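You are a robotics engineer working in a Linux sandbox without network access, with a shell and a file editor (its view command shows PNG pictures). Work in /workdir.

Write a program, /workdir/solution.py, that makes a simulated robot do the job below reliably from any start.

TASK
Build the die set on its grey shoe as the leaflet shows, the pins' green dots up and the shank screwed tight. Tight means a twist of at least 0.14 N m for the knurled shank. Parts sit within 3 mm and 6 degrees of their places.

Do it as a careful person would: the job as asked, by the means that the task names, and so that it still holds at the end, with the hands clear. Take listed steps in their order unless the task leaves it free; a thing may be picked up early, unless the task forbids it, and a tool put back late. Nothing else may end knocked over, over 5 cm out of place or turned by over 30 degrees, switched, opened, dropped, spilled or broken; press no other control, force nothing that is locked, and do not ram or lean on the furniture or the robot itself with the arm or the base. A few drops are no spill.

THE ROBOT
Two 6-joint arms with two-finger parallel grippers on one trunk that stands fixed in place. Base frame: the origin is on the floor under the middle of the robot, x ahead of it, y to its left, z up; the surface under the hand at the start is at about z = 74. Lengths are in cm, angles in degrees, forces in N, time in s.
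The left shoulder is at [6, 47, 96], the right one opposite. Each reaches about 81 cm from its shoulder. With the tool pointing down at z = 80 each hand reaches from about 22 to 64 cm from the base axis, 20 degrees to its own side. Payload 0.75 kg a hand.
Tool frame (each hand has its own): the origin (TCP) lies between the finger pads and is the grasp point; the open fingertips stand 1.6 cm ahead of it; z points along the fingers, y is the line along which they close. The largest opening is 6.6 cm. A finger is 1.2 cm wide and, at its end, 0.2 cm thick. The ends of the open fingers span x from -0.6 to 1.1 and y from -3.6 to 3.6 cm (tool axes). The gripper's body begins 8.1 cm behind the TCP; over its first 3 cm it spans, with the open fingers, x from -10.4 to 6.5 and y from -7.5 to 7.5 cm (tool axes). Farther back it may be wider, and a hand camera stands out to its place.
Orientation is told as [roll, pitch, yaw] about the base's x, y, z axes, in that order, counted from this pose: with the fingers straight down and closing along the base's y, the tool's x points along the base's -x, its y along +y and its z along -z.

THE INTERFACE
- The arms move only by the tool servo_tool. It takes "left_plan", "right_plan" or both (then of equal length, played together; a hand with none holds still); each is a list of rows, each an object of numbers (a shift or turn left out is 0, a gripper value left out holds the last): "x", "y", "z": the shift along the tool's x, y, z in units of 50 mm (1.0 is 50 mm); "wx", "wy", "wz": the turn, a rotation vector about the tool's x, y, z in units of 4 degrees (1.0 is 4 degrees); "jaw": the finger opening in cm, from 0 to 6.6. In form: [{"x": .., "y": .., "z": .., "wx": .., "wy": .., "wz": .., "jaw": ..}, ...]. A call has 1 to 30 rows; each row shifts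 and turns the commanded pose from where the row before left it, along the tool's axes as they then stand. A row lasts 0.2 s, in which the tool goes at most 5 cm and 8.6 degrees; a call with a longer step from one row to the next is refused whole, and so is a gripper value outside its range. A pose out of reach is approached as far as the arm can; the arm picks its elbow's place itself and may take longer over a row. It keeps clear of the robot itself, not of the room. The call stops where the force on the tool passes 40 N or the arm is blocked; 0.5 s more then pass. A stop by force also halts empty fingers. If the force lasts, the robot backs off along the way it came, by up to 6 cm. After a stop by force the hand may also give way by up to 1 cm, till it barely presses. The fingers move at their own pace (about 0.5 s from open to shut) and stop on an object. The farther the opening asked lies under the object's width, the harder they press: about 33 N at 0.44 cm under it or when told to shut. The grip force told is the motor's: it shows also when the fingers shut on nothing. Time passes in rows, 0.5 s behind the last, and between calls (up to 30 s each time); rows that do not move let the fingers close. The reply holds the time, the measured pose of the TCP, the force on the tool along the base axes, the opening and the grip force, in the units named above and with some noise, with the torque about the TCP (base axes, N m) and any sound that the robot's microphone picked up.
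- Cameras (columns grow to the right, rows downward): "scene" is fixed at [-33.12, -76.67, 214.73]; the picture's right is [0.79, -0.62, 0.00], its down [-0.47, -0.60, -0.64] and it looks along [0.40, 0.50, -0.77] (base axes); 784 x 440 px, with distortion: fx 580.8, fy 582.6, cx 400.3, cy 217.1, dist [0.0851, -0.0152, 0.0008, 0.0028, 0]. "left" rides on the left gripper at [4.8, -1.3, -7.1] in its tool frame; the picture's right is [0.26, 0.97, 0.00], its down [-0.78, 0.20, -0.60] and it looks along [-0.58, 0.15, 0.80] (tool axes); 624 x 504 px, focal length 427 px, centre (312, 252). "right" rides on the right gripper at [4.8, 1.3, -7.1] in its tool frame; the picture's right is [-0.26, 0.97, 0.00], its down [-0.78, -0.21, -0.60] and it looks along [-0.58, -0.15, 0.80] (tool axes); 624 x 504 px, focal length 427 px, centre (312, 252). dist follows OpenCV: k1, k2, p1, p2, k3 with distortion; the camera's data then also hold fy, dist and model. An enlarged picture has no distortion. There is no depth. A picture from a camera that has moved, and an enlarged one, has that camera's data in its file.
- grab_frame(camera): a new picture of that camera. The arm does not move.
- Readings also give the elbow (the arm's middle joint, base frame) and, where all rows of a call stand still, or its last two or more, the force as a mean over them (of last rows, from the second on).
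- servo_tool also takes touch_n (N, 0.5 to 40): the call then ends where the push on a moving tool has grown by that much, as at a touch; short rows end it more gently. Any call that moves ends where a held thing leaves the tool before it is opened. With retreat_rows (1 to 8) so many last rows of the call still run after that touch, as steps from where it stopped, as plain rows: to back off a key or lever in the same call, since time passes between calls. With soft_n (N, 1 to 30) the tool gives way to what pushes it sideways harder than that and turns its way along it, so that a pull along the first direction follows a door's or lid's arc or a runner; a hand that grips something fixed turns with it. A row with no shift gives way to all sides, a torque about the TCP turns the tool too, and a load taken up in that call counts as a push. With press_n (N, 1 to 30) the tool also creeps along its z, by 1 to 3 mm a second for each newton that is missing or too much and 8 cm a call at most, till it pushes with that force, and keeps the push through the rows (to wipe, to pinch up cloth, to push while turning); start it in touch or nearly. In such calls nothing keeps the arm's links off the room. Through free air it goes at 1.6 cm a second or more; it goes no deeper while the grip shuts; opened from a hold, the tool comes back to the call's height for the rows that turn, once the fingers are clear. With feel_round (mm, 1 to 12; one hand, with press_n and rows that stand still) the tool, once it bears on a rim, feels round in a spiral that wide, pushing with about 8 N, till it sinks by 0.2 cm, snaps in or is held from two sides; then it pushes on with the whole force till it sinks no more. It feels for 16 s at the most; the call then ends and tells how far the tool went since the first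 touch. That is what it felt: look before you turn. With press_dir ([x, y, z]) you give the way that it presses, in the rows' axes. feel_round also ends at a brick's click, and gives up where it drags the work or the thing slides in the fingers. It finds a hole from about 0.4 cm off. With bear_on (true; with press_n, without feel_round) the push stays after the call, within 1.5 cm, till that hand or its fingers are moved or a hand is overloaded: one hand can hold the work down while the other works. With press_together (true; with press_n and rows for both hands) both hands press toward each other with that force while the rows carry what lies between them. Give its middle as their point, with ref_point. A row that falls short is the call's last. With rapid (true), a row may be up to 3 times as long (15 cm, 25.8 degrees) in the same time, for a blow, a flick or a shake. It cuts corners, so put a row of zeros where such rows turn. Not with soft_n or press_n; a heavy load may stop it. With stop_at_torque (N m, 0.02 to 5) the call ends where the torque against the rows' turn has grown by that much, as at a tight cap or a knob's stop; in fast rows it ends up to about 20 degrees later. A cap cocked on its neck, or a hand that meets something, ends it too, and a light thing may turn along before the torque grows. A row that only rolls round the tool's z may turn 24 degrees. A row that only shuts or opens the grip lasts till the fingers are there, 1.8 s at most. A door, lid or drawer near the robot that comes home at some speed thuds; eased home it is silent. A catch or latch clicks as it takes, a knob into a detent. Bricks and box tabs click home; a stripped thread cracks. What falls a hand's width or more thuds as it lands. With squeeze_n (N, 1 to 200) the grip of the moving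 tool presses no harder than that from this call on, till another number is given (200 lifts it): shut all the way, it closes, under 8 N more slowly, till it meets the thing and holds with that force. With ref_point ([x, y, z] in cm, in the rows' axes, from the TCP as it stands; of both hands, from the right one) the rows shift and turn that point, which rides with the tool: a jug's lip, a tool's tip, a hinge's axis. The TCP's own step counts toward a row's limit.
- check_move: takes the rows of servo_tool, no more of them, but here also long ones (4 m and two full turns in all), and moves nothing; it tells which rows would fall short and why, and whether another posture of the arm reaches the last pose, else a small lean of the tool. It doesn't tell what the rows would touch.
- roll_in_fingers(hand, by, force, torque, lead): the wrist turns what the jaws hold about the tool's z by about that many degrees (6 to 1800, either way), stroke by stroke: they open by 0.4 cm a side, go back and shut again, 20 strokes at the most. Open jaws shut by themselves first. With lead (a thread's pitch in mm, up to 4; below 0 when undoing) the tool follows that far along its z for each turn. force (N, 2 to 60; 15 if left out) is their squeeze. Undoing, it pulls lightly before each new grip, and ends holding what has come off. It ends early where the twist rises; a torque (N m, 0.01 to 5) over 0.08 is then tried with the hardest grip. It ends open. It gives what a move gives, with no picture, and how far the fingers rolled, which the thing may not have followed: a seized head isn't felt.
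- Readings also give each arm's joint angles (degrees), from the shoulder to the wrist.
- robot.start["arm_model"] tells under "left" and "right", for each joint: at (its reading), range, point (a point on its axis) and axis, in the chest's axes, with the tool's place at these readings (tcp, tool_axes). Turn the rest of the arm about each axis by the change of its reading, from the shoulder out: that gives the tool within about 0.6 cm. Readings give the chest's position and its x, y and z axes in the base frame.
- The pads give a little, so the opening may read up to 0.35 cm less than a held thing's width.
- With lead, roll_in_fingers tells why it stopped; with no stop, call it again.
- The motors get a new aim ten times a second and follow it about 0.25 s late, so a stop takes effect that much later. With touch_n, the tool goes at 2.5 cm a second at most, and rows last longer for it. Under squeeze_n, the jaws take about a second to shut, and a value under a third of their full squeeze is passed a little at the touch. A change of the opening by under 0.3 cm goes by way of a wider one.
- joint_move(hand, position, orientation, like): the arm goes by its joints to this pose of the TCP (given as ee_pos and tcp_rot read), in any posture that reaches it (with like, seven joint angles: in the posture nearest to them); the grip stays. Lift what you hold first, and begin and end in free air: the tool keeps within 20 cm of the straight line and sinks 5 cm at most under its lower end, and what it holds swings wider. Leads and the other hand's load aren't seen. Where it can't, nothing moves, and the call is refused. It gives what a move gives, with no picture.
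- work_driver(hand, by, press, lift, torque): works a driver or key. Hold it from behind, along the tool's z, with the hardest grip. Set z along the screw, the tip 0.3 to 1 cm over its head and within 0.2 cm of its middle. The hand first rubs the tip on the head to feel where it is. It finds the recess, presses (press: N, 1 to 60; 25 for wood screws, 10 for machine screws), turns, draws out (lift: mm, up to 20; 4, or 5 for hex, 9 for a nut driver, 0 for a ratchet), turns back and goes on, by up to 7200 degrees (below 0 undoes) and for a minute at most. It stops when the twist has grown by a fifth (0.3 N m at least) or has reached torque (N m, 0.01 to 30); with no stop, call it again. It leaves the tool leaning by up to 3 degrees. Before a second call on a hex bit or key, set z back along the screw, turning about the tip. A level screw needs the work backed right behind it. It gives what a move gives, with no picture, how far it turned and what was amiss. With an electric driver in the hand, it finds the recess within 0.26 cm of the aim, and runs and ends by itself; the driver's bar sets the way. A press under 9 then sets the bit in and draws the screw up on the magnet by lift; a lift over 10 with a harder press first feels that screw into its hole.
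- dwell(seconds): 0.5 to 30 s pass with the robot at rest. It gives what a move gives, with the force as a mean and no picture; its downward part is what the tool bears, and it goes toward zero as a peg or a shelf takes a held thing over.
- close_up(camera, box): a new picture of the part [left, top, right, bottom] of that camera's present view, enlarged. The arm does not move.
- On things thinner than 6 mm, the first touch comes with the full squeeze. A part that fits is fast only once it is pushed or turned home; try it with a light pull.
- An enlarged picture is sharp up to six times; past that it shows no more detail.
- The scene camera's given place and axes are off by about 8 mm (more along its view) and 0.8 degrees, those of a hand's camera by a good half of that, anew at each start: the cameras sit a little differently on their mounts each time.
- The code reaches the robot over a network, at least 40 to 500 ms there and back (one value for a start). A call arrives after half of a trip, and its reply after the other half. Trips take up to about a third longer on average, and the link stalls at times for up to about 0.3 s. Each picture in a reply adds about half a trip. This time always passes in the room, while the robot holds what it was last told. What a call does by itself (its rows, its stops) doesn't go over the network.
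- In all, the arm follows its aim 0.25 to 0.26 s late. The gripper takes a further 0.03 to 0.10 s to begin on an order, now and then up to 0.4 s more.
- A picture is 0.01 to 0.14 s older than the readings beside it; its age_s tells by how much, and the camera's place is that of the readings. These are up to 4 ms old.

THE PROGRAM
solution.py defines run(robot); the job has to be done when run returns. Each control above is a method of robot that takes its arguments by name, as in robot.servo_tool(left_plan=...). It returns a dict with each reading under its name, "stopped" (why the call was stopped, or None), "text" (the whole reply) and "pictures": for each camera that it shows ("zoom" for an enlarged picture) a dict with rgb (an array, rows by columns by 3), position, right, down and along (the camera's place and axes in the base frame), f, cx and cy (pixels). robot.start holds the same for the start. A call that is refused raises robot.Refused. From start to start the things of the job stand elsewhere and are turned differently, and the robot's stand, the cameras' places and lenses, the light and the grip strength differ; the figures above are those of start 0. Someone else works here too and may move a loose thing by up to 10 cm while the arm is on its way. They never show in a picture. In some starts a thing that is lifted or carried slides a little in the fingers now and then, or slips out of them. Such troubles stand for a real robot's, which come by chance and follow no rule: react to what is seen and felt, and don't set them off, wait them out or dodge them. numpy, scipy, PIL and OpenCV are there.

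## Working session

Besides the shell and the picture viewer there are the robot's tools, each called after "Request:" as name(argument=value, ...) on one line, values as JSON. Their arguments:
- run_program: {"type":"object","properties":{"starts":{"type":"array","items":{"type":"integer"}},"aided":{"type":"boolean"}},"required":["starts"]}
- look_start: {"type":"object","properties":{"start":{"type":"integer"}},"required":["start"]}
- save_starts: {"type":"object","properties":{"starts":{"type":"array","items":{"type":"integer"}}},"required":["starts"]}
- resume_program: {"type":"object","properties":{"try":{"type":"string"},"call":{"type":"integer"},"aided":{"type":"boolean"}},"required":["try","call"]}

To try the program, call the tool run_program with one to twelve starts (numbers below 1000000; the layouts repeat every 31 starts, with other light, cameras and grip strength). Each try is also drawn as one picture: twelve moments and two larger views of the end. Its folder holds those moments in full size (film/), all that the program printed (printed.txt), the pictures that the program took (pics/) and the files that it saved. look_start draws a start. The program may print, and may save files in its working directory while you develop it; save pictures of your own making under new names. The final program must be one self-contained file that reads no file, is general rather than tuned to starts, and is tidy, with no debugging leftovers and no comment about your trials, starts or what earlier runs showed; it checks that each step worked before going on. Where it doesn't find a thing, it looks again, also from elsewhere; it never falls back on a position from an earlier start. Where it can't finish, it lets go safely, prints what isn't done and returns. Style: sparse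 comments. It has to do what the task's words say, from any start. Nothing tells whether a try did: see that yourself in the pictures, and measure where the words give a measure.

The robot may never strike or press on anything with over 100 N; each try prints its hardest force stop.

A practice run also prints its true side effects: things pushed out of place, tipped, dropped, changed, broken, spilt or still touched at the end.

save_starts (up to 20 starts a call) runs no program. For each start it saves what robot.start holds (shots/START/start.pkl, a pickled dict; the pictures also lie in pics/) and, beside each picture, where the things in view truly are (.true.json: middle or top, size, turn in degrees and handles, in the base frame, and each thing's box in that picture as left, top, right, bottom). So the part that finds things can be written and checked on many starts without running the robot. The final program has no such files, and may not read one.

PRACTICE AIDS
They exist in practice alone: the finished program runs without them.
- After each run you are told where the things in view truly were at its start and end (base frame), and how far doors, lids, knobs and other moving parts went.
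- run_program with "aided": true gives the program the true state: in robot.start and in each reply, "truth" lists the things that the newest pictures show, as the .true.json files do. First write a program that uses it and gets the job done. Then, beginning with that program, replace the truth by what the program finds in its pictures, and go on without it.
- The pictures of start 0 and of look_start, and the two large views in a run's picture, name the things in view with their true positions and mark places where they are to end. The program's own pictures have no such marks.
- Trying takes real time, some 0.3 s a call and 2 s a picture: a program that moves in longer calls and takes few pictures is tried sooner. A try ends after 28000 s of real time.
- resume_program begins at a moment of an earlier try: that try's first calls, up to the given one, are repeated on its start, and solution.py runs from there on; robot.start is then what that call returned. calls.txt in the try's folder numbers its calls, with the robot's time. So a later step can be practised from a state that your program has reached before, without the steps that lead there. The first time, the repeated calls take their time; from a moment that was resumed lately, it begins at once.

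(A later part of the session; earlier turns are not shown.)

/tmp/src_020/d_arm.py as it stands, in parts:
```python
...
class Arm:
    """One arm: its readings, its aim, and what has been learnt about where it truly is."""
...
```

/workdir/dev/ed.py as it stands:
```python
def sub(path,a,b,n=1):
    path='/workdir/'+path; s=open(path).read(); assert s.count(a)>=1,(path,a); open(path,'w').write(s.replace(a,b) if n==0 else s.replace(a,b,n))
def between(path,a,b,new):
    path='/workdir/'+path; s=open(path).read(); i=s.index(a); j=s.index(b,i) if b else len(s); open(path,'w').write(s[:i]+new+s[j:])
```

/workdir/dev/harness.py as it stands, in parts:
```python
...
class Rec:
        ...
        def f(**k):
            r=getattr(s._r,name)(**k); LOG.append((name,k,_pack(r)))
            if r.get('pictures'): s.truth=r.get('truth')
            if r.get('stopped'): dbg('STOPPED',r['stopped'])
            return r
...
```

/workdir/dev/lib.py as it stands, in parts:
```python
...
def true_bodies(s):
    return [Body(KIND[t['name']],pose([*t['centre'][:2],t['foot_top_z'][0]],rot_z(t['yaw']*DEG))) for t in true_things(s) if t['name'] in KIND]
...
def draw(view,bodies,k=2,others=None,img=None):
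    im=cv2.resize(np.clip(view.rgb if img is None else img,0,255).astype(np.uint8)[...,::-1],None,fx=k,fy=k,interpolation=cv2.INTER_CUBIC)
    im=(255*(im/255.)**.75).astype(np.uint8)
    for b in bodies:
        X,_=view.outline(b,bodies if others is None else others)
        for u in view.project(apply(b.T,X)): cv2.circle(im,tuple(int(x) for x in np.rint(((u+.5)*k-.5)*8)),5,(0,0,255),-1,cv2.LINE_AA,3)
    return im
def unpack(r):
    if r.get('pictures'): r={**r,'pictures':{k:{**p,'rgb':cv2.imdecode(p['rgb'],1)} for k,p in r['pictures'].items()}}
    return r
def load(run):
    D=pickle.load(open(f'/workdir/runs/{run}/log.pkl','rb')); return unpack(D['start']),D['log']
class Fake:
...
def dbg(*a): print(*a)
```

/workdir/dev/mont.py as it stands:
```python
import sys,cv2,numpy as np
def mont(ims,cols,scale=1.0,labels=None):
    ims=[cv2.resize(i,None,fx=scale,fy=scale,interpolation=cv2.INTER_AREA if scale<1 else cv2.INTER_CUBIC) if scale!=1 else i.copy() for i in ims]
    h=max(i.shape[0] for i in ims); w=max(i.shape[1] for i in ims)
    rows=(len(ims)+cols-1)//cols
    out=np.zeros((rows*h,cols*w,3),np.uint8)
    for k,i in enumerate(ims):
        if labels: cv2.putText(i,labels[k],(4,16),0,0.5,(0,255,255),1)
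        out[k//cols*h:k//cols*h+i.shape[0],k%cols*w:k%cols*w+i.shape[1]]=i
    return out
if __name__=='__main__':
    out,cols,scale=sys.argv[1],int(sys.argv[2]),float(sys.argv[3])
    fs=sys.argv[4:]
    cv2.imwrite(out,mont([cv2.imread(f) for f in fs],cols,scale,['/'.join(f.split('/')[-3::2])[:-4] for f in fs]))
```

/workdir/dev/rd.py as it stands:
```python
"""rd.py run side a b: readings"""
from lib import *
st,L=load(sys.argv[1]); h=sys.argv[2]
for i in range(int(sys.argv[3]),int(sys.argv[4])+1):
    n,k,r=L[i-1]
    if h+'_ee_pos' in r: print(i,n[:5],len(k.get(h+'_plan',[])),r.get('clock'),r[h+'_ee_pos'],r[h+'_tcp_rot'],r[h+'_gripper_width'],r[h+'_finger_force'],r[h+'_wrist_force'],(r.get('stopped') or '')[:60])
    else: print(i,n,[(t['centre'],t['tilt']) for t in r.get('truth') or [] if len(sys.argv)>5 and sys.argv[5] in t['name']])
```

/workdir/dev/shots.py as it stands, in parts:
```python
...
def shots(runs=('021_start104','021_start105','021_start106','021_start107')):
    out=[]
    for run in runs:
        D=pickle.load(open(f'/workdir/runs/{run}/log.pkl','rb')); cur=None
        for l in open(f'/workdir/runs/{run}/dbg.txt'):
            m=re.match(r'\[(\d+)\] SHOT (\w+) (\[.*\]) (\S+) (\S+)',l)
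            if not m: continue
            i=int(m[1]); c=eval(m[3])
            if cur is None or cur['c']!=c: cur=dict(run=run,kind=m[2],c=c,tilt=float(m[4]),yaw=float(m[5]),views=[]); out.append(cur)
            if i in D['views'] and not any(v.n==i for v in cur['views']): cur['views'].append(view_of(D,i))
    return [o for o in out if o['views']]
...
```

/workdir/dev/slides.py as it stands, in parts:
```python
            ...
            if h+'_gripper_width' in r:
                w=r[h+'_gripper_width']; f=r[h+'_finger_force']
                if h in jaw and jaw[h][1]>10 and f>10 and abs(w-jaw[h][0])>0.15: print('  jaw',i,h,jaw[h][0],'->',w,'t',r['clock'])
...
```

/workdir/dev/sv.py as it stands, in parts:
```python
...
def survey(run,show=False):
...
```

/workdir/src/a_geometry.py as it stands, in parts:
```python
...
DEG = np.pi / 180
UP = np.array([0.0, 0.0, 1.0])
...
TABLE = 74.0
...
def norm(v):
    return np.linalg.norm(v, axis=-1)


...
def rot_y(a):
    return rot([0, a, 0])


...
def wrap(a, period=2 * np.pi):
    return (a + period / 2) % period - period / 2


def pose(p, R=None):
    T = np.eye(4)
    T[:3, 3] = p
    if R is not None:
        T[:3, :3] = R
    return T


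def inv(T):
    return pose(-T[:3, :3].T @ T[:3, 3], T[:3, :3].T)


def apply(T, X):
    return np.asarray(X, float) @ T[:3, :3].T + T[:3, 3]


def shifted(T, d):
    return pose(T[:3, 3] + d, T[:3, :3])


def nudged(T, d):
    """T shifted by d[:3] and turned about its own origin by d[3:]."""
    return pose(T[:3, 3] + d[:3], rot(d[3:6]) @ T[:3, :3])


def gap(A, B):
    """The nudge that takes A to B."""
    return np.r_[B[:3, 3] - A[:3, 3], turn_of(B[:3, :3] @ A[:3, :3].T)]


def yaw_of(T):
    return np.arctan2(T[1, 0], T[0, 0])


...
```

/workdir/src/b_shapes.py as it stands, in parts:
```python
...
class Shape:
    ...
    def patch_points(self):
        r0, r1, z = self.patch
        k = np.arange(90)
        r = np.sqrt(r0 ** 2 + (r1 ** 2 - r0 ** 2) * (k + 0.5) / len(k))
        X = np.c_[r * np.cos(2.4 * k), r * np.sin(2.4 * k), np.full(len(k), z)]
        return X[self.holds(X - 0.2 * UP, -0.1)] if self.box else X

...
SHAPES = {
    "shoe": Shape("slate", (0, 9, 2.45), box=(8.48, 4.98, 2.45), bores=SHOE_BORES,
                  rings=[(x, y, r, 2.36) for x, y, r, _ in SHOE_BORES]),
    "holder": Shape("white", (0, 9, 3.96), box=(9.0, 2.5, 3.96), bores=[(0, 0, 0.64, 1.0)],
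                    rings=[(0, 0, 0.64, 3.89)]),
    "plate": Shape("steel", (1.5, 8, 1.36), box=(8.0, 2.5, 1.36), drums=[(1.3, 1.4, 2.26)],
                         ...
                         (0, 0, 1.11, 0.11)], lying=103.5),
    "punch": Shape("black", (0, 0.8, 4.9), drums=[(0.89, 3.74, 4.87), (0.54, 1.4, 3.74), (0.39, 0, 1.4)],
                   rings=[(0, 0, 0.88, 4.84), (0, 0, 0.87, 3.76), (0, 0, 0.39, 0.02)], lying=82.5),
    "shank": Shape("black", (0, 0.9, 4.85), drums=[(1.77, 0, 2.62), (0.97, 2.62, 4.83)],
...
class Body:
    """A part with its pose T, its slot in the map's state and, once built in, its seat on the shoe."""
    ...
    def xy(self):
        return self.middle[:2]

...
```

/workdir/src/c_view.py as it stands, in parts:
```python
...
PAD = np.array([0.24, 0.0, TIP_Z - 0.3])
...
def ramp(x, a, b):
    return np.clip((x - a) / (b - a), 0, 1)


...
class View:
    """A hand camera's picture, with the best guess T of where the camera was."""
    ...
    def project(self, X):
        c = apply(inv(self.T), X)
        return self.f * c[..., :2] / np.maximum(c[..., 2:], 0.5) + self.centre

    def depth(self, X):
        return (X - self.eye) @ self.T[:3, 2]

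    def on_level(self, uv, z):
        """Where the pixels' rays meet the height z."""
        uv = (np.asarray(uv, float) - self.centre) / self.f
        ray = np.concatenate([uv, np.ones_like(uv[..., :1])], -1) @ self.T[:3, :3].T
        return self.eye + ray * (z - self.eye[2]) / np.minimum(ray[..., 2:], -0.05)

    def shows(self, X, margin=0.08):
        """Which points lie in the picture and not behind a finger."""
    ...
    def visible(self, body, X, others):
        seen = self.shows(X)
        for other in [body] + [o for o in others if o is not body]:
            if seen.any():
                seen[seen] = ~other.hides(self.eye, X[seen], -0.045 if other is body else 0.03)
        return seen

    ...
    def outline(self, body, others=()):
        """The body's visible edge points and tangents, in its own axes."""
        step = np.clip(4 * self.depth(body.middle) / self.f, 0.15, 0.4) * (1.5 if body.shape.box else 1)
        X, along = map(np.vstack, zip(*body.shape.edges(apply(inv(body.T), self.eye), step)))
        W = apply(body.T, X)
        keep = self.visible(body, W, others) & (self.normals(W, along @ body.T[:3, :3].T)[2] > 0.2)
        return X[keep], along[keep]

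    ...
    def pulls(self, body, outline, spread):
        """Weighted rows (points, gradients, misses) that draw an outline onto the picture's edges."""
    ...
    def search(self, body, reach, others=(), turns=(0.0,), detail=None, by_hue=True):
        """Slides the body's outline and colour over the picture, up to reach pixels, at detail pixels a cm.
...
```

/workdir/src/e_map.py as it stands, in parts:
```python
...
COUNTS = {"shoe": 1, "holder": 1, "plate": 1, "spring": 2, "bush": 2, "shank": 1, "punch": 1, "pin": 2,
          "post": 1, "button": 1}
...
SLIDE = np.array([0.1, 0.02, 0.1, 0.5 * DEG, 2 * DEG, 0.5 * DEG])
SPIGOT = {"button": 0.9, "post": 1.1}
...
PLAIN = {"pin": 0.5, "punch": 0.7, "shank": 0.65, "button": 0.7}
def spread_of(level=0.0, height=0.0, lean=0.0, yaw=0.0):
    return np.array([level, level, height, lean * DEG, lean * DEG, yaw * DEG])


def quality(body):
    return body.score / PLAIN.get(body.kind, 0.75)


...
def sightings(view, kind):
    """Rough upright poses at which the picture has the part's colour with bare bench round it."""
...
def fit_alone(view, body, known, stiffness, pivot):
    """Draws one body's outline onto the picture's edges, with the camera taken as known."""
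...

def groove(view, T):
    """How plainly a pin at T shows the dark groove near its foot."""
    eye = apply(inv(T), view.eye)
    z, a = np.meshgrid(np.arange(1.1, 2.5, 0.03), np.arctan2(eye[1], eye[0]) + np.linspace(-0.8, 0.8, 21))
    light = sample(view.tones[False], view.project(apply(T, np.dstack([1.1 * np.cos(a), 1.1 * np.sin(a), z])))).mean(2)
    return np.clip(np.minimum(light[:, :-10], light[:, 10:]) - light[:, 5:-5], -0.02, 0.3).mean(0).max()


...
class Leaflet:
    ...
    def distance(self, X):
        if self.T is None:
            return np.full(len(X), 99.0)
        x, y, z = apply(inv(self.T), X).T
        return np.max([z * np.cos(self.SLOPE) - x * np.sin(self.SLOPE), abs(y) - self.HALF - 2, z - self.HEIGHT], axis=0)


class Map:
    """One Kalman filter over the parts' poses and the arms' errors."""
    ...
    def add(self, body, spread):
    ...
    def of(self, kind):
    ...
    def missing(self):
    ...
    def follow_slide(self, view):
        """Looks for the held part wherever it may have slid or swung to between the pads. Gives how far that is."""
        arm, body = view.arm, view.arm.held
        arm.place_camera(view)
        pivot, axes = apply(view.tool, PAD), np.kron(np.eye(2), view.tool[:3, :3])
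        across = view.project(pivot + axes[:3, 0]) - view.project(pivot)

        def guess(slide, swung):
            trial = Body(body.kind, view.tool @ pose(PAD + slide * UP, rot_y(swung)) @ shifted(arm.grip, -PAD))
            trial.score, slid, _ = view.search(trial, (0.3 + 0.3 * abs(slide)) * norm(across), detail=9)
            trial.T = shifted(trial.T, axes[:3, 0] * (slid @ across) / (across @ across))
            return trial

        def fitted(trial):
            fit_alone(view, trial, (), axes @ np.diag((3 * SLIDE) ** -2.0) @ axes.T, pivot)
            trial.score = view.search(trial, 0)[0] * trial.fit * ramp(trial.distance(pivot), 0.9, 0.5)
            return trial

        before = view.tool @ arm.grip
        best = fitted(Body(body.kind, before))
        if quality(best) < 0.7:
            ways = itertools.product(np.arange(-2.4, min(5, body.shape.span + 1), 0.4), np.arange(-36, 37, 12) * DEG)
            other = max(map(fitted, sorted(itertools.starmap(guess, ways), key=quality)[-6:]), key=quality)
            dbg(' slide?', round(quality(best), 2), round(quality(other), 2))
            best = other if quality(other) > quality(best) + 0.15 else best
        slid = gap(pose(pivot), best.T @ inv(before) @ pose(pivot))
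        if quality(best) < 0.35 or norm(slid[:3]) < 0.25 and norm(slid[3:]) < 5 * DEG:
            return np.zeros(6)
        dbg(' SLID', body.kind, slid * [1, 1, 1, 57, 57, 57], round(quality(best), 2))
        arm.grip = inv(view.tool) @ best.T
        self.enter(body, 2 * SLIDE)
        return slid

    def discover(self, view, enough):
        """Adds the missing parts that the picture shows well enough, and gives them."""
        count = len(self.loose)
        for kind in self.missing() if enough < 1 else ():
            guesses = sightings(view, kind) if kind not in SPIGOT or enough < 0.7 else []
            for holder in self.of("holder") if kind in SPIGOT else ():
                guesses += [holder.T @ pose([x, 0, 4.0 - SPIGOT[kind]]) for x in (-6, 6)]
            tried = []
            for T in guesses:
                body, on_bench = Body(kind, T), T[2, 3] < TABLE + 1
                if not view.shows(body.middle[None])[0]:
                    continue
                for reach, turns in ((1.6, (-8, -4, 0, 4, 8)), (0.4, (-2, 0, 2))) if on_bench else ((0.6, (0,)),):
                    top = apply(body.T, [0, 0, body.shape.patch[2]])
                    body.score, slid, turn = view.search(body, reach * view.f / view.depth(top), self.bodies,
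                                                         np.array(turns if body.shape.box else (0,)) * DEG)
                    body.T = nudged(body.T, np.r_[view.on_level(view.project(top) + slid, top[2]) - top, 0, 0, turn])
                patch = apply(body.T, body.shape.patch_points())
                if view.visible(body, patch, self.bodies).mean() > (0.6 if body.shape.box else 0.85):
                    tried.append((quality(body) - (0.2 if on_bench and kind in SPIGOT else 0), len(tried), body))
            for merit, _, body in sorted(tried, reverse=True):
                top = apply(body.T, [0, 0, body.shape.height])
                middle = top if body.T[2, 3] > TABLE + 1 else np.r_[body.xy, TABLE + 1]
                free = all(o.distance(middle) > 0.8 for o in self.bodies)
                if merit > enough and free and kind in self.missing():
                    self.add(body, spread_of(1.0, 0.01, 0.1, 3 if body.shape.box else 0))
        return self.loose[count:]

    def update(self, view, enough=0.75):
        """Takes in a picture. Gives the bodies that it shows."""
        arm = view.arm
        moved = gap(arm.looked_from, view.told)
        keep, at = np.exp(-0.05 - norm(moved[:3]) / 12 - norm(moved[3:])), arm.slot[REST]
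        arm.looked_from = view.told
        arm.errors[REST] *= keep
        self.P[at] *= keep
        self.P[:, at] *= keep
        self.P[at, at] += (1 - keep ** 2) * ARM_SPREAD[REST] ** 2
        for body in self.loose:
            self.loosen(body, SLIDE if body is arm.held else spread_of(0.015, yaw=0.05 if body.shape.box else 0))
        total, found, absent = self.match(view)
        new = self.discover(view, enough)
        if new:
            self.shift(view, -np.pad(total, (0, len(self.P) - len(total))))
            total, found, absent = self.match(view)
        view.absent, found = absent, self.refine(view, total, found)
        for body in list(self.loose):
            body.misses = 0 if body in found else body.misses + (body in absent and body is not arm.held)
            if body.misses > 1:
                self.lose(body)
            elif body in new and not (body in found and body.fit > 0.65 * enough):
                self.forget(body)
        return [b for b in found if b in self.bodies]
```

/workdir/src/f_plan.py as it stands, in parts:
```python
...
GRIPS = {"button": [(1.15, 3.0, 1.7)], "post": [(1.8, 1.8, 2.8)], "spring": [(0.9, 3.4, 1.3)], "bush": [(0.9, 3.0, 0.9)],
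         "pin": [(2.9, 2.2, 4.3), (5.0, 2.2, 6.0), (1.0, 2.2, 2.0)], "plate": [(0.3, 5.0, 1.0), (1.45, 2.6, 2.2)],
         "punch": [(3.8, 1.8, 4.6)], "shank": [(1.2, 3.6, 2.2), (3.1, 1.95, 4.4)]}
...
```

View /workdir/v/a.png

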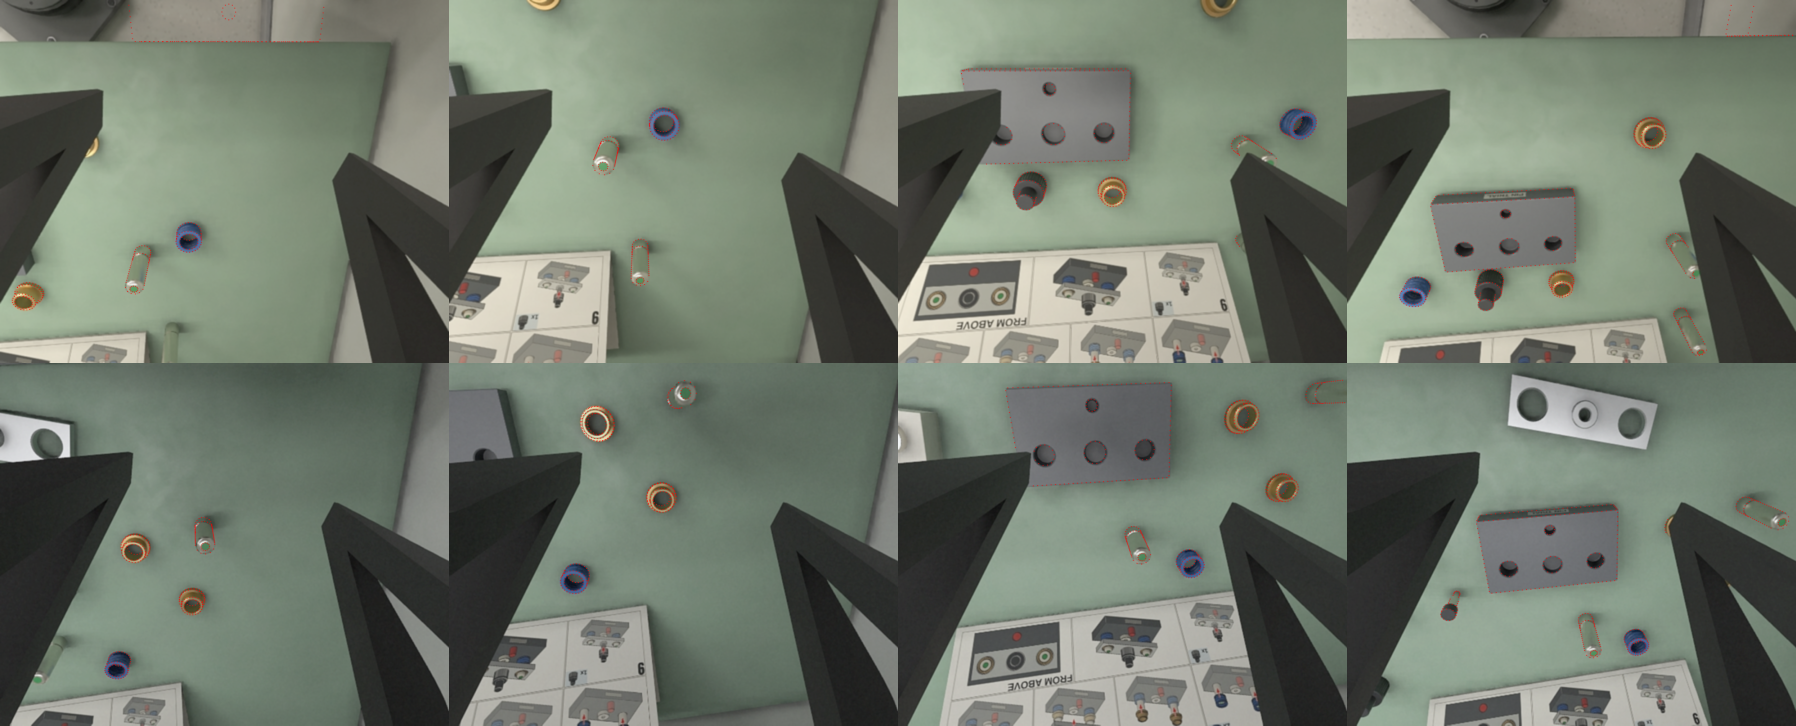

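```bash
cd /workdir; dev/d start103 | awk -F'[][]' '$2>=363' | grep -E "=====|TROUBLE|SLID|home|STOP" | sed -E 's/([0-9]\.[0-9])[0-9]+/\1/g' | cut -c1-120 | head -48; ls runs/023_start103/o | awk '$1>="0363" && $1<"0500"' | sed 's/.jpg//' | tr '\n' ' '
```

```text
[364] ===== punch right 0 0.0 [42.8 -15.3] 0 -> [33. 0. 74.] 0 0
[374] SLID punch [-0.3 -0.1 0.7 12.8 -17.5 -0.1] 1.0
[374] TROUBLE the punch has slid in the fingers
[383] home 0 0.5 0.7 7.2 ([42.6, -16.7, 76.4], [73.6, 79.1], 26, -22.0)
[391] home 1 0.3 0.4 7.8 ([42.3, -17.0, 76.2], [73.5, 79.0], 33, -23.0)
[395] ===== punch right 0 0.0 [43.2 -15.7] 0 -> [33. 0. 74.] 0 0
[405] TROUBLE the fingers did not close on the punch
[411] ===== punch right 84 0.0 [42.2 -16.9] 82 -> [40.5 -16. 74.3] 82 98
[430] home 0 0.2 83.5 6.0 ([43.1, -16.5, 74.7], [73.2, 76.3], 83, -84.0)
[434] ===== punch right 52 0.0 [43.2 -15.6] 82 -> [35. 0. 74.] 0 37
[450] SLID punch [0.0 0.0 0.2 -0.0 -0.2 0.1] 0.8
[459] home 0 0.1 0.3 7.0 ([34.9, 0.0, 76.4], [74.0, 78.9], 1, 22.0)
[463] ===== punch left 0 0.0 [34.9 0.4] 0 -> [41.7 15.9 77.8] 0 0
[477] SLID punch [-0.2 0.1 0.6 -15.0 -10.8 0.1] 1.0
[477] TROUBLE the punch has slid in the fingers
[486] home 0 0.0 1.1 9.0 ([34.5, -0.2, 76.1], [73.5, 78.7], 38, 93.0)
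[498] ===== punch left -12 0.0 [26.4 0.7] 24 -> [41.7 16.0 77.8] 0 18
[507] TROUBLE the fingers did not close on the punch
[513] ===== punch right 84 0.0 [34.8 -0.3] 82 -> [36.5 -14. 74.3] 82 99
[537] home 0 0.1 83.8 7.2 ([39.0, -14.5, 74.8], [73.4, 76.2], 86, 97.0)
[541] ===== punch right 48 0.0 [39.0 -13.8] 82 -> [37. 2. 74.] 0 32
[562] home 0 0.0 0.2 7.4 ([37.1, 2.0, 76.4], [74.0, 78.9], 2, -134.0)
[566] ===== punch left 0 0.0 [37.1 2.5] 0 -> [41.7 15.9 77.8] 0 1
[577] SLID punch [-0.2 0.0 0.6 -12.8 -12.9 0.1] 1.0
[577] TROUBLE the punch has slid in the fingers
[586] home 0 0.6 0.6 3.9 ([37.4, 1.7, 76.4], [73.8, 79.0], 22, 148.0)
[594] home 1 0.5 0.1 -1.5 ([37.3, 2.1, 76.4], [73.8, 78.9], 28, 149.0)
[604] ===== punch right -52 0.0 [37.0 1.9] 82 -> [33. 0. 74.] 0 56
[939] SLID punch [0.3 -0.4 0.1 -7.5 -14.4 -12.5] 0.7
[939] TROUBLE the punch has slid in the fingers
[949] home 0 -0.4 0.3 2.3 ([31.7, -7.6, 75.9], [73.6, 78.2], 52, 131.0)
[954] ===== punch left 8 0.0 [33.4 -6.7] 0 -> [41.7 16. 77.8] 0 12
[958] TROUBLE the punch is not where it was
[977] ===== punch right 84 0.0 [31.9 -8.5] 82 -> [31. -10.4 74.3] 82 95
[996] home 0 0.0 82.1 11.3 ([31.0, -8.3, 74.7], [73.4, 76.0], 84, -29.0)
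0364 0367 0369 0374 0376 0378 0383 0386 0391 0395 0397 0400 0407 0409 0411 0413 0416 0422 0424 0426 0430 0434 0436 0444 0450 0452 0456 0459 0463 0466 0468 0477 0479 0481 0486 0490 0492 0494 0496 0498 
```

```bash
cd /workdir; cat > dev/oc.py <<'E'
"""oc.py run cols x0 y0 x1 y1 calls...: crops of overlays"""
from lib import *
a=list(map(int,sys.argv[2:])); ims=[]
for i in a[5:]:
    im=cv2.imread(f'runs/{sys.argv[1]}/o/{i:04d}.jpg')[a[2]:a[4],a[1]:a[3]].copy(); cv2.putText(im,str(i),(5,22),0,.7,(0,255,255),2); ims.append(im)
cv2.imwrite('v/a.png',mont(ims,a[0],float(os.environ.get('S',1))))
E
python3 dev/oc.py 023_start103 4 280 60 660 420 369 374 378 383 395 409 444 477; python3 dev/rd.py 023_start103 right 369 378 punch
```

```text
369 grab_frame [([42.8, -15.8, 76.4], 0), ([26.6, -6.8, 76.0], 0)]
370 servo 2 482.3 [42.94, -15.68, 80.33] [2.1, 0.7, 38.8] 3.4 0.0 [1.0, 1.4, 3.2] 
371 servo 1 483.1 [42.96, -15.83, 79.56] [1.8, 1.0, 38.3] 3.4 0.1 [0.6, 1.3, 2.9] 
372 servo 3 484.5 [42.93, -15.84, 79.43] [1.7, 0.8, 38.1] 1.68 20.5 [3.1, 2.3, 5.0] 
373 servo 6 486.3 [43.03, -15.82, 82.97] [1.6, 0.7, 38.2] 1.68 20.3 [1.5, 1.2, -6.0] 
374 grab_frame [([42.9, -15.8, 80.0], 1), ([26.6, -6.8, 76.0], 0)]
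375 servo 8 489.7 [43.72, -15.88, 83.93] [4.3, 20.6, 40.3] 1.68 20.7 [-11.0, -8.0, 0.7] 
376 grab_frame [([42.8, -16.5, 81.1], 20), ([26.6, -6.8, 76.0], 0)]
377 servo 5 491.6 [43.39, -16.2, 79.79] [5.0, 22.8, 40.7] 1.68 19.8 [-4.8, -3.2, 1.9] 
378 grab_frame [([42.4, -16.9, 77.0], 22), ([26.6, -6.8, 76.0], 0)]
```

View /workdir/v/a.png

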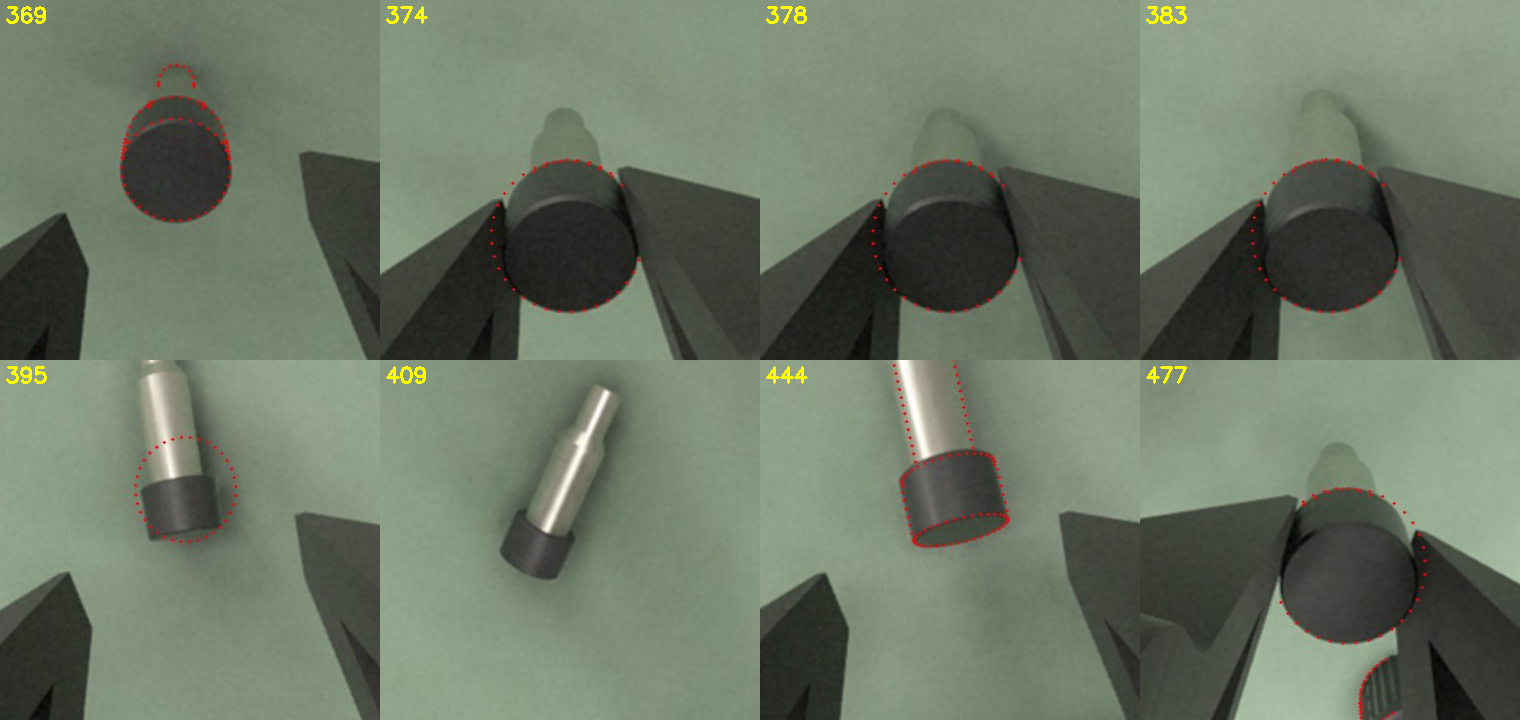

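```bash
cd /workdir; cat > dev/held.py <<'E'
"""collect held-part pictures with trusted poses -> /tmp/held.pkl"""
from lib import *
out=[]
for run in sys.argv[1:]:
    D=pickle.load(open(f'{run}/log.pkl','rb')); V=D['views']; L=D['log']; f={}; txt=open(run+'/dbg.txt').read().splitlines()
    bad=[int(l[1:l.index(']')]) for l in txt if 'TROUBLE' in l or 'SLID punch' in l or 'home 4' in l]
    for i,(n,k,r) in enumerate(L,1):
        for h in ('left','right'): f[h]=r.get(h+'_finger_force',f.get(h,0))
        if i in V and f[V[i][0]]>10 and not any(-70<i-b<25 for b in bad):
            side,T,mount,j,tint,B,_=V[i]; tool=T@inv(mount)
            k,X=min(((k,X) for k,X in B if k in GRIPS),key=lambda b:Body(*b).distance(apply(tool,PAD))+abs(2*SHAPES[b[0]].drums[0][0]-j)*(b[0]=='pin'))
            out.append((os.path.basename(run),i,side,T,mount,j,tint,k,X,r['pictures'][side],D['start']))
pickle.dump(out,open('/tmp/held.pkl','wb')); print(collections.Counter(o[7] for o in out))
E
python3 dev/held.py runs/022_* runs/023_*
cat > dev/t_held.py <<'E'
from lib import *
import lib; lib.dbg=lambda *a:None
H=pickle.load(open('/tmp/held.pkl','rb')); rng=np.random.default_rng(0); R=collections.defaultdict(list); cnt=collections.Counter(o[7] for o in H)
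for n,(run,i,side,T,mount,j,tint,k,X,p,st) in enumerate(H):
    if os.environ.get('K') and k not in os.environ['K'] or rng.random()>16/cnt[k]: continue
    tool=T@inv(mount); arm=Arm(Fake(unpack(st)),side); v=View({**p,'rgb':cv2.imdecode(p['rgb'],1)},mount,j,tint); v.T=T; v.arm=arm; arm.place_camera=lambda v:None
    b=Body(k,X); sc=v.search(b,0)[0]; fit=v.pulls(b,v.outline(b),1.5)[3]; row=[sc/PLAIN.get(k,.75),fit]
    for dz in (rng.normal()*.08,.6,SHAPES[k].height-GRIPS[k][0][0]-.3 if k in('pin','shank') else .35):
        M=Map([arm]); b=Body(k,X); M.add(b,SLIDE); arm.held=b; g=inv(tool)@X
        arm.grip=pose(PAD+[rng.normal()*.08,0,-dz],rot_y(rng.normal()*2*DEG))@shifted(g,-PAD); M.follow_slide(v)
        row+=[norm(gap(arm.grip,g)[:3]),norm(gap(arm.grip,g)[3:5])/DEG]
        if row[-1]>7 or row[-2]>.55: print('  BAD',run,i,k,round(dz,2),np.round(row[-2:],2),np.round(row[:2],2))
    R[k].append(row)
for k,r in R.items(): r=np.array(r); print(k,len(r),'q',np.percentile(r[:,0],[0,50]).round(2),'fit',np.percentile(r[:,1],[0,50]).round(2),'med',np.median(r[:,2:],0).round(2),'max',r[:,2:].max(0).round(2))
E
python3 dev/t_held.py | tail -32
```

```text
Counter({'pin': 58, 'spring': 46, 'bush': 35, 'post': 34, 'button': 32, 'plate': 24, 'shank': 22, 'punch': 19})Traceback (most recent call last):
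  File "/workdir/dev/t_held.py", line 9, in <module>
    M=Map([arm]); b=Body(k,X); M.add(b,SLIDE); arm.held=b; g=inv(tool)@X
  File "/workdir/src/e_map.py", line 195, in __init__
    self.enter(arm, ARM_SPREAD)
    ~~~~~~~~~~^^^^^^^^^^^^^^^^^
  File "/workdir/src/e_map.py", line 202, in enter
    self.P[item.slot], self.P[:, item.slot] = 0, 0
    ~~~~~~^^^^^^^^^^^
IndexError: index 0 is out of bounds for axis 0 with size 0
```

```bash
cd /workdir; sed -i 's/M=Map(\[arm\]); b=Body(k,X)/arm.slot=None; M=Map([arm]); b=Body(k,X)/' dev/t_held.py; python3 dev/t_held.py > /tmp/o.txt; grep BAD /tmp/o.txt | awk '{print $4}' | sort | uniq -c; grep -v BAD /tmp/o.txt
```

```text
      4 pin
      1 post
     22 punch
      2 shank
      4 spring
button 14 q [0.48 0.72] fit [0.88 0.9 ] med [0.1  1.35 0.02 0.22 0.03 0.25] max [0.2  3.89 0.09 3.68 0.05 3.13]
post 15 q [0.68 0.85] fit [0.85 0.96] med [0.12 1.57 0.07 2.28 0.14 1.17] max [ 0.25  4.45  1.84 38.54  0.36  5.76]
pin 14 q [1.17 1.29] fit [0.79 0.95] med [0.13 0.92 0.03 0.24 0.1  1.37] max [ 0.26  2.42  0.32  2.11  3.56 14.86]
spring 17 q [0.35 1.04] fit [0.57 0.96] med [0.09 1.82 0.01 0.28 0.03 1.09] max [0.2  4.76 0.61 2.81 0.38 3.78]
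bush 13 q [0.93 1.13] fit [0.79 0.96] med [0.07 1.11 0.01 0.14 0.02 0.21] max [0.14 2.21 0.07 0.72 0.41 3.76]
plate 15 q [0.76 0.89] fit [0.87 0.91] med [0.12 1.25 0.02 0.23 0.01 0.17] max [0.18 3.43 0.1  0.42 0.13 1.72]
punch 15 q [0.44 0.89] fit [0.54 0.84] med [ 0.25  2.19  2.21 27.12  0.99 10.67] max [ 2.37 36.05  3.02 40.78  3.05 40.59]
shank 14 q [0.56 1.08] fit [0.38 0.96] med [0.11 1.08 0.01 0.06 0.01 0.2 ] max [0.85 2.77 0.9  3.47 0.46 5.16]
```

```bash
cd /workdir/dev; python3 - <<'E'
from ed import *
between('src/e_map.py','''        def guess(slide, swung):''','''        slid = gap(pose(pivot)''','''        before = view.tool @ arm.grip

        def merit(trial):
            plausible = ramp(trial.distance(pivot), 0.7, 0.3) * (1 - 0.5 * norm(gap(before, trial.T)[3:]))
            return plausible * (trial.score - 0.05) * np.sqrt(len(view.outline(trial)[0]))

        def guess(slide, swung):
            trial = Body(body.kind, view.tool @ pose(PAD + slide * UP, rot_y(swung)) @ shifted(arm.grip, -PAD))
            trial.score, slid, _ = view.search(trial, (0.25 + 0.2 * abs(slide)) * norm(across), detail=9)
            trial.T = shifted(trial.T, axes[:3, 0] * (slid @ across) / (across @ across))
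            return trial

        def fitted(trial):
            fit_alone(view, trial, (), axes @ np.diag((SLIDE * [3, 1, 3, 1, 3, 1]) ** -2.0) @ axes.T, pivot)
            trial.score = view.search(trial, 0, detail=18)[0] * trial.fit
            return trial

        best = fitted(Body(body.kind, before))
        if quality(best) < 0.8:
            slides = np.r_[-2.4:-1:0.4, -0.9:1:0.3, 1.2:min(4.5, body.shape.span + 1):0.4]
            ways = itertools.product(slides, np.array([-35, -20, -9, 0, 9, 20, 35]) * DEG)
            other = max(map(fitted, sorted(itertools.starmap(guess, ways), key=merit)[-8:]), key=merit)
            dbg(' slide?', round(merit(best), 2), round(merit(other), 2))
            best = other if merit(other) > 1.2 * merit(best) else best
''')
sub('src/b_shapes.py',"(0, 0, 0.87, 3.76), (0, 0, 0.39, 0.02)]","(0, 0, 0.87, 3.76), (0, 0, 0.54, 1.5), (0, 0, 0.39, 0.02)]")
E
cd ..;  python3 dev/t_held.py > /tmp/o.txt; grep BAD /tmp/o.txt | head -24; grep -v BAD /tmp/o.txt
cat > /tmp/t.py <<'E'
import sys; sys.path.insert(0,'/workdir/dev')
from lib import *
H=[h for h in pickle.load(open('/tmp/held.pkl','rb')) if h[7]==sys.argv[1]]; ims=[]
for run,i,side,T,mount,j,tint,k,X,p,st in H[::max(1,len(H)//8)][:8]:
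    v=View({**p,'rgb':cv2.imdecode(p['rgb'],1)},mount,j,tint); v.T=T; b=Body(k,X); u=(v.project(b.middle)*2).astype(int)
    im=draw(v,[b])[max(0,u[1]-130):,u[0]-170:u[0]+170][:340].copy(); cv2.putText(im,f'{run[-3:]} {i}',(5,22),0,.7,(0,255,255),2); ims.append(im)
cv2.imwrite('v/a.png',mont(ims,4,1))
E
python3 /tmp/t.py punch
```

```text
  BAD 022_start102 273 spring 0.6 [0.61 0.99] [0.37 0.72]
  BAD 022_start102 495 punch -0.12 [ 1.96 29.41] [0.42 0.52]
  BAD 022_start102 495 punch 0.6 [ 1.96 29.44] [0.42 0.52]
  BAD 022_start102 495 punch 0.35 [ 1.98 29.7 ] [0.42 0.52]
  BAD 022_start109 194 spring 0.6 [0.6  1.35] [0.35 0.57]
  BAD 022_start109 440 shank -0.1 [0.87 1.83] [0.56 0.38]
  BAD 022_start109 440 shank 0.6 [0.87 1.88] [0.56 0.38]
  BAD 023_start103 988 punch 0.35 [0.57 2.6 ] [0.71 0.72]
  BAD 023_start109 237 spring 0.6 [0.6  0.03] [0.45 0.63]
  BAD 023_start109 374 punch 0.6 [0.58 2.44] [0.44 0.53]
button 14 q [0.48 0.72] fit [0.88 0.9 ] med [0.1  1.35 0.02 0.27 0.02 0.19] max [0.2  3.89 0.09 2.9  0.04 2.97]
post 15 q [0.68 0.85] fit [0.85 0.96] med [0.12 1.56 0.02 0.36 0.02 0.33] max [0.25 4.23 0.19 4.89 0.21 5.36]
pin 14 q [1.17 1.29] fit [0.79 0.95] med [0.14 0.92 0.03 0.23 0.01 0.12] max [0.26 2.42 0.27 1.06 0.2  2.21]
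spring 17 q [0.35 1.04] fit [0.57 0.96] med [0.09 1.82 0.01 0.16 0.02 0.52] max [0.2  4.76 0.61 1.35 0.38 3.78]
bush 13 q [0.93 1.13] fit [0.79 0.96] med [0.07 1.11 0.01 0.1  0.02 0.12] max [0.14 2.21 0.08 0.92 0.41 3.76]
plate 15 q [0.76 0.89] fit [0.87 0.91] med [0.12 1.25 0.02 0.11 0.01 0.05] max [0.18 3.43 0.1  0.29 0.26 0.8 ]
punch 15 q [0.42 0.77] fit [0.52 0.74] med [0.09 1.59 0.08 0.41 0.2  1.1 ] max [ 1.96 29.41  1.96 29.44  1.98 29.7 ]
shank 14 q [0.56 1.08] fit [0.38 0.96] med [0.11 1.08 0.01 0.1  0.01 0.08] max [0.87 2.77 0.87 3.39 0.41 3.47]
```

View /workdir/v/a.png

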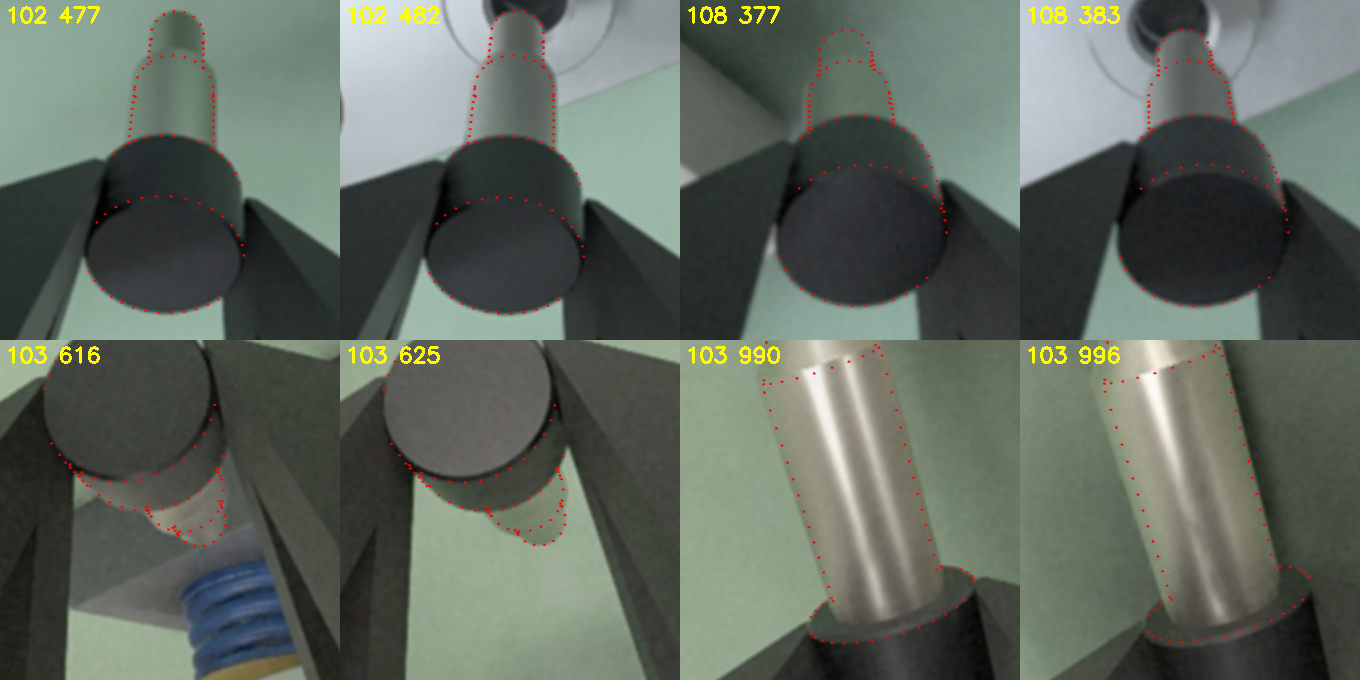

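```bash
cd /workdir/dev; python3 - <<'E'
from ed import *
M='src/e_map.py'
sub('src/b_shapes.py',"(0, 0, 0.54, 1.5)","(0, 0, 0.57, 1.44)")
sub('src/b_shapes.py',"(0.54, 1.4, 3.74)","(0.58, 1.4, 3.74)")
sub(M,'''        across = view.project(pivot + axes[:3, 0]) - view.project(pivot)

        before = view.tool @ arm.grip
''','''        across = view.project(pivot + axes[:3, 0]) - view.project(pivot)
        before, others = view.tool @ arm.grip, [b for b in self.bodies if b is not body and b.distance(pivot) < 4]
''')
sub(M,"np.sqrt(len(view.outline(trial)[0]))","np.sqrt(len(view.outline(trial, others)[0]))")
sub(M,"* norm(across), detail=9)","* norm(across), others, detail=9)")
sub(M,"fit_alone(view, trial, (),","fit_alone(view, trial, others,")
sub(M,"view.search(trial, 0, detail=18)","view.search(trial, 0, others, detail=18)")
between(M,'    def discover','    def update','''    def candidates(self, view, kind, anywhere):
        """Upright parts of that kind that the picture may show whole, each with its score."""
        guesses = sightings(view, kind) if anywhere or kind not in SPIGOT else []
        for holder in self.of("holder") if kind in SPIGOT else ():
            guesses += [holder.T @ pose([x, 0, 4.0 - SPIGOT[kind]]) for x in (-6, 6)]
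        for T in guesses:
            body, on_bench = Body(kind, T), T[2, 3] < TABLE + 1
            if not view.shows(body.middle[None])[0]:
                continue
            for reach, turns in ((1.6, (-8, -4, 0, 4, 8)), (0.4, (-2, 0, 2))) if on_bench else ((0.6, (0,)),):
                top = apply(body.T, [0, 0, body.shape.patch[2]])
                body.score, slid, turn = view.search(body, reach * view.f / view.depth(top), self.bodies,
                                                     np.array(turns if body.shape.box else (0,)) * DEG)
                body.T = nudged(body.T, np.r_[view.on_level(view.project(top) + slid, top[2]) - top, 0, 0, turn])
            if body.shape.box:
                body.score *= 0.5 + 0.5 * ramp(bores_shown(view, body, self.bodies), 0.15, 0.5)
            if on_bench and kind in SPIGOT:
                body.score -= 0.15
            if view.visible(body, apply(body.T, body.shape.patch_points()), self.bodies).mean() > 0.8:
                yield body

    def discover(self, view, enough):
        """Adds the missing parts that the picture shows well enough, and gives them."""
        count = len(self.loose)
        for boxes in (True, False) if enough < 1 else ():
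            kinds = [kind for kind in self.missing() if bool(SHAPES[kind].box) == boxes]
            tried = [body for kind in kinds for body in self.candidates(view, kind, enough < 0.7)]
            for body in sorted(tried, key=lambda b: -b.score * b.shape.radius ** 0.5):
                top = apply(body.T, [0, 0, body.shape.height])
                middle = top if body.T[2, 3] > TABLE + 1 else np.r_[body.xy, TABLE + 1]
                free = all(o.distance(middle) > 0.8 for o in self.bodies) and self.leaflet.distance(top[None]) > -1
                if quality(body) > enough and free and body.kind in self.missing():
                    self.add(body, spread_of(1.0, 0.01, 0.1, 3 if boxes else 0))
        return self.loose[count:]

''')
sub(M,'''def groove(''','''def bores_shown(view, body, known):
    """How well the picture shows a block's bores (0 to 1), with a little slack in the camera's pose."""
    body = Body(body.kind, body.T)
    fit_alone(view, body, known, np.diag(spread_of(1.0, 1.0, 4, 4) ** -2.0), body.middle)
    X, along = view.outline(body, known)
    inner = (abs(X[:, :2]) < np.array(body.shape.box[:2]) - 0.3).all(1)
    return view.pulls(body, (X[inner], along[inner]), 3)[3] * body.fit if inner.sum() > 5 else 0.0


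def groove(''')
E
cd ..; python3 dev/t_held.py | grep BAD; cat > /tmp/t.py <<'E'
import sys; sys.path.insert(0,'/workdir/dev')
from sv import *
import lib
c=Map.candidates; S=collections.defaultdict(list)
def cc(s,view,kind,a):
    for b in c(s,view,kind,a):
        ok=any(t.kind==b.kind and norm(t.middle-b.middle)<4.5 and (kind!='shoe' or abs(wrap(yaw_of(b.T)-yaw_of(t.T)))<1) for t in B)
        S[kind,ok].append((quality(b),bores_shown(view,b,s.bodies) if b.shape.box else 0)); yield b
Map.candidates=cc
for run in sys.argv[1:]:
    B=true_bodies(int(run.split('start')[1])); M,_=survey(os.path.basename(run)); f=[(b.kind,b.xy.round()) for b in M.loose if not any(t.kind==b.kind and norm(t.middle-b.middle)<2.5 for t in B)]
    if f or M.missing(): print(run,'missing',M.missing(),'false',f)
for k in COUNTS:
    t,f=(np.array(S[k,o]+[(9*o,9*o)]) for o in (True,False)); print(k,'true low',np.sort(t[:,0])[:4].round(2),np.sort(t[:,1])[:3].round(2),'false high',np.sort(f[:,0])[-4:].round(2),np.sort(f[:,1])[-3:].round(2))
E
cp /tmp/t.py dev/t_disc.py; (python3 /tmp/t.py runs/020_* runs/021_* > /tmp/o0.txt 2>&1 &) ; python3 /tmp/t.py runs/022_start10[89] runs/023_start11[79] runs/017* runs/013*; sleep 15; cat /tmp/o0.txt
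```

```text
  BAD 022_start102 273 spring 0.6 [0.61 0.99] [0.37 0.72]
  BAD 022_start102 495 punch -0.12 [ 1.98 29.64] [0.42 0.55]
  BAD 022_start102 495 punch 0.6 [ 1.98 29.68] [0.42 0.55]
  BAD 022_start102 495 punch 0.35 [ 1.98 29.71] [0.42 0.55]
  BAD 022_start109 194 spring 0.6 [0.6  1.35] [0.35 0.57]
  BAD 022_start109 440 shank -0.1 [0.87 1.83] [0.56 0.38]
  BAD 022_start109 440 shank 0.6 [0.87 1.88] [0.56 0.38]
  BAD 023_start109 237 spring 0.6 [0.6  0.03] [0.45 0.63]
  BAD 023_start109 374 punch 0.6 [0.58 2.44] [0.47 0.53]
runs/017_start47 missing ['spring'] false []Traceback (most recent call last):
  File "/tmp/t.py", line 11, in <module>
    B=true_bodies(int(run.split('start')[1])); M,_=survey(os.path.basename(run)); f=[(b.kind,b.xy.round()) for b in M.loose if not any(t.kind==b.kind and norm(t.middle-b.middle)<2.5 for t in B)]
                                                   ~~~~~~^^^^^^^^^^^^^^^^^^^^^^^
  File "/workdir/dev/sv.py", line 12, in survey
    M.set_mount(arm,[own[1],own.pop(2)])
                     ~~~^^^
IndexError: list index out of range
```

```bash
cd /workdir; cat /tmp/o0.txt; python3 dev/t_disc.py runs/022_start10[89] runs/023_start11[79]; python3 dev/oc.py 022_start102 3 250 40 700 420 273 495 499
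```

```text
runs/020_start100 missing ['pin'] false []
runs/020_start102 missing [] false [('spring', array([39., 25.]))]
runs/021_start105 missing ['bush'] false []
shoe true low [0.24 0.85 0.92 1.  ] [0.13 0.49 0.61] false high [0.36 0.38 0.41 0.42] [0.22 0.24 0.31]
holder true low [0.25 0.28 0.41 0.66] [0.   0.02 0.17] false high [0.39 0.51 0.52 0.54] [0.31 0.33 0.34]
plate true low [0.19 0.89 0.94 0.95] [0.04 0.66 0.78] false high [0.3  0.31 0.31 0.33] [0.18 0.21 0.24]
spring true low [0.6  0.68 0.88 0.92] [0. 0. 0.] false high [0.   0.91 1.18 1.23] [0. 0. 0.]
bush true low [0.44 0.55 0.59 0.67] [0. 0. 0.] false high [0.   0.25 0.33 0.36] [0. 0. 0.]
shank true low [1.02 1.16 1.18 1.22] [0. 0. 0.] false high [0.67 0.75 0.76 0.85] [0. 0. 0.]
punch true low [0.94 0.95 0.96 0.96] [0. 0. 0.] false high [1.09 1.16 1.19 1.23] [0. 0. 0.]
pin true low [0.8  0.86 0.93 0.95] [0. 0. 0.] false high [0.34 0.39 0.45 0.61] [0. 0. 0.]
post true low [1.18 1.19 1.21 1.23] [0. 0. 0.] false high [0.22 0.23 0.25 0.25] [0. 0. 0.]
button true low [1.15 1.28 1.3  1.31] [0. 0. 0.] false high [0.47 0.47 0.48 0.52] [0. 0. 0.]
shoe true low [0.23 0.93 0.93 0.97] [0.18 0.69 0.71] false high [0.31 0.33 0.33 0.37] [0.11 0.23 0.23]
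holder true low [0.4  0.93 1.24 1.27] [0.06 0.64 0.97] false high [0.36 0.36 0.44 0.77] [0.28 0.29 0.76]
plate true low [0.94 1.14 1.17 1.23] [0.54 0.79 0.82] false high [0.29 0.3  0.3  0.36] [0.21 0.21 0.24]
spring true low [0.55 0.63 0.63 0.65] [0. 0. 0.] false high [0.   0.23 0.24] [0. 0. 0.]
bush true low [0.02 0.71 1.03 1.05] [0. 0. 0.] false high [0.   0.32] [0. 0.]
shank true low [0.84 1.17 1.25 1.28] [0. 0. 0.] false high [0.74 0.75 0.84 1.29] [0. 0. 0.]
punch true low [0.81 0.88 1.02 1.1 ] [0. 0. 0.] false high [0.77 0.96 0.99 1.09] [0. 0. 0.]
pin true low [0.96 0.99 1.06 1.21] [0. 0. 0.] false high [0.   0.72] [0. 0.]
post true low [1.07 1.23 1.23 1.25] [0. 0. 0.] false high [0.12 0.16 0.18 0.26] [0. 0. 0.]
button true low [0.44 1.29 1.29 1.31] [0. 0. 0.] false high [0.38 0.42 0.48 0.51] [0. 0. 0.]
```

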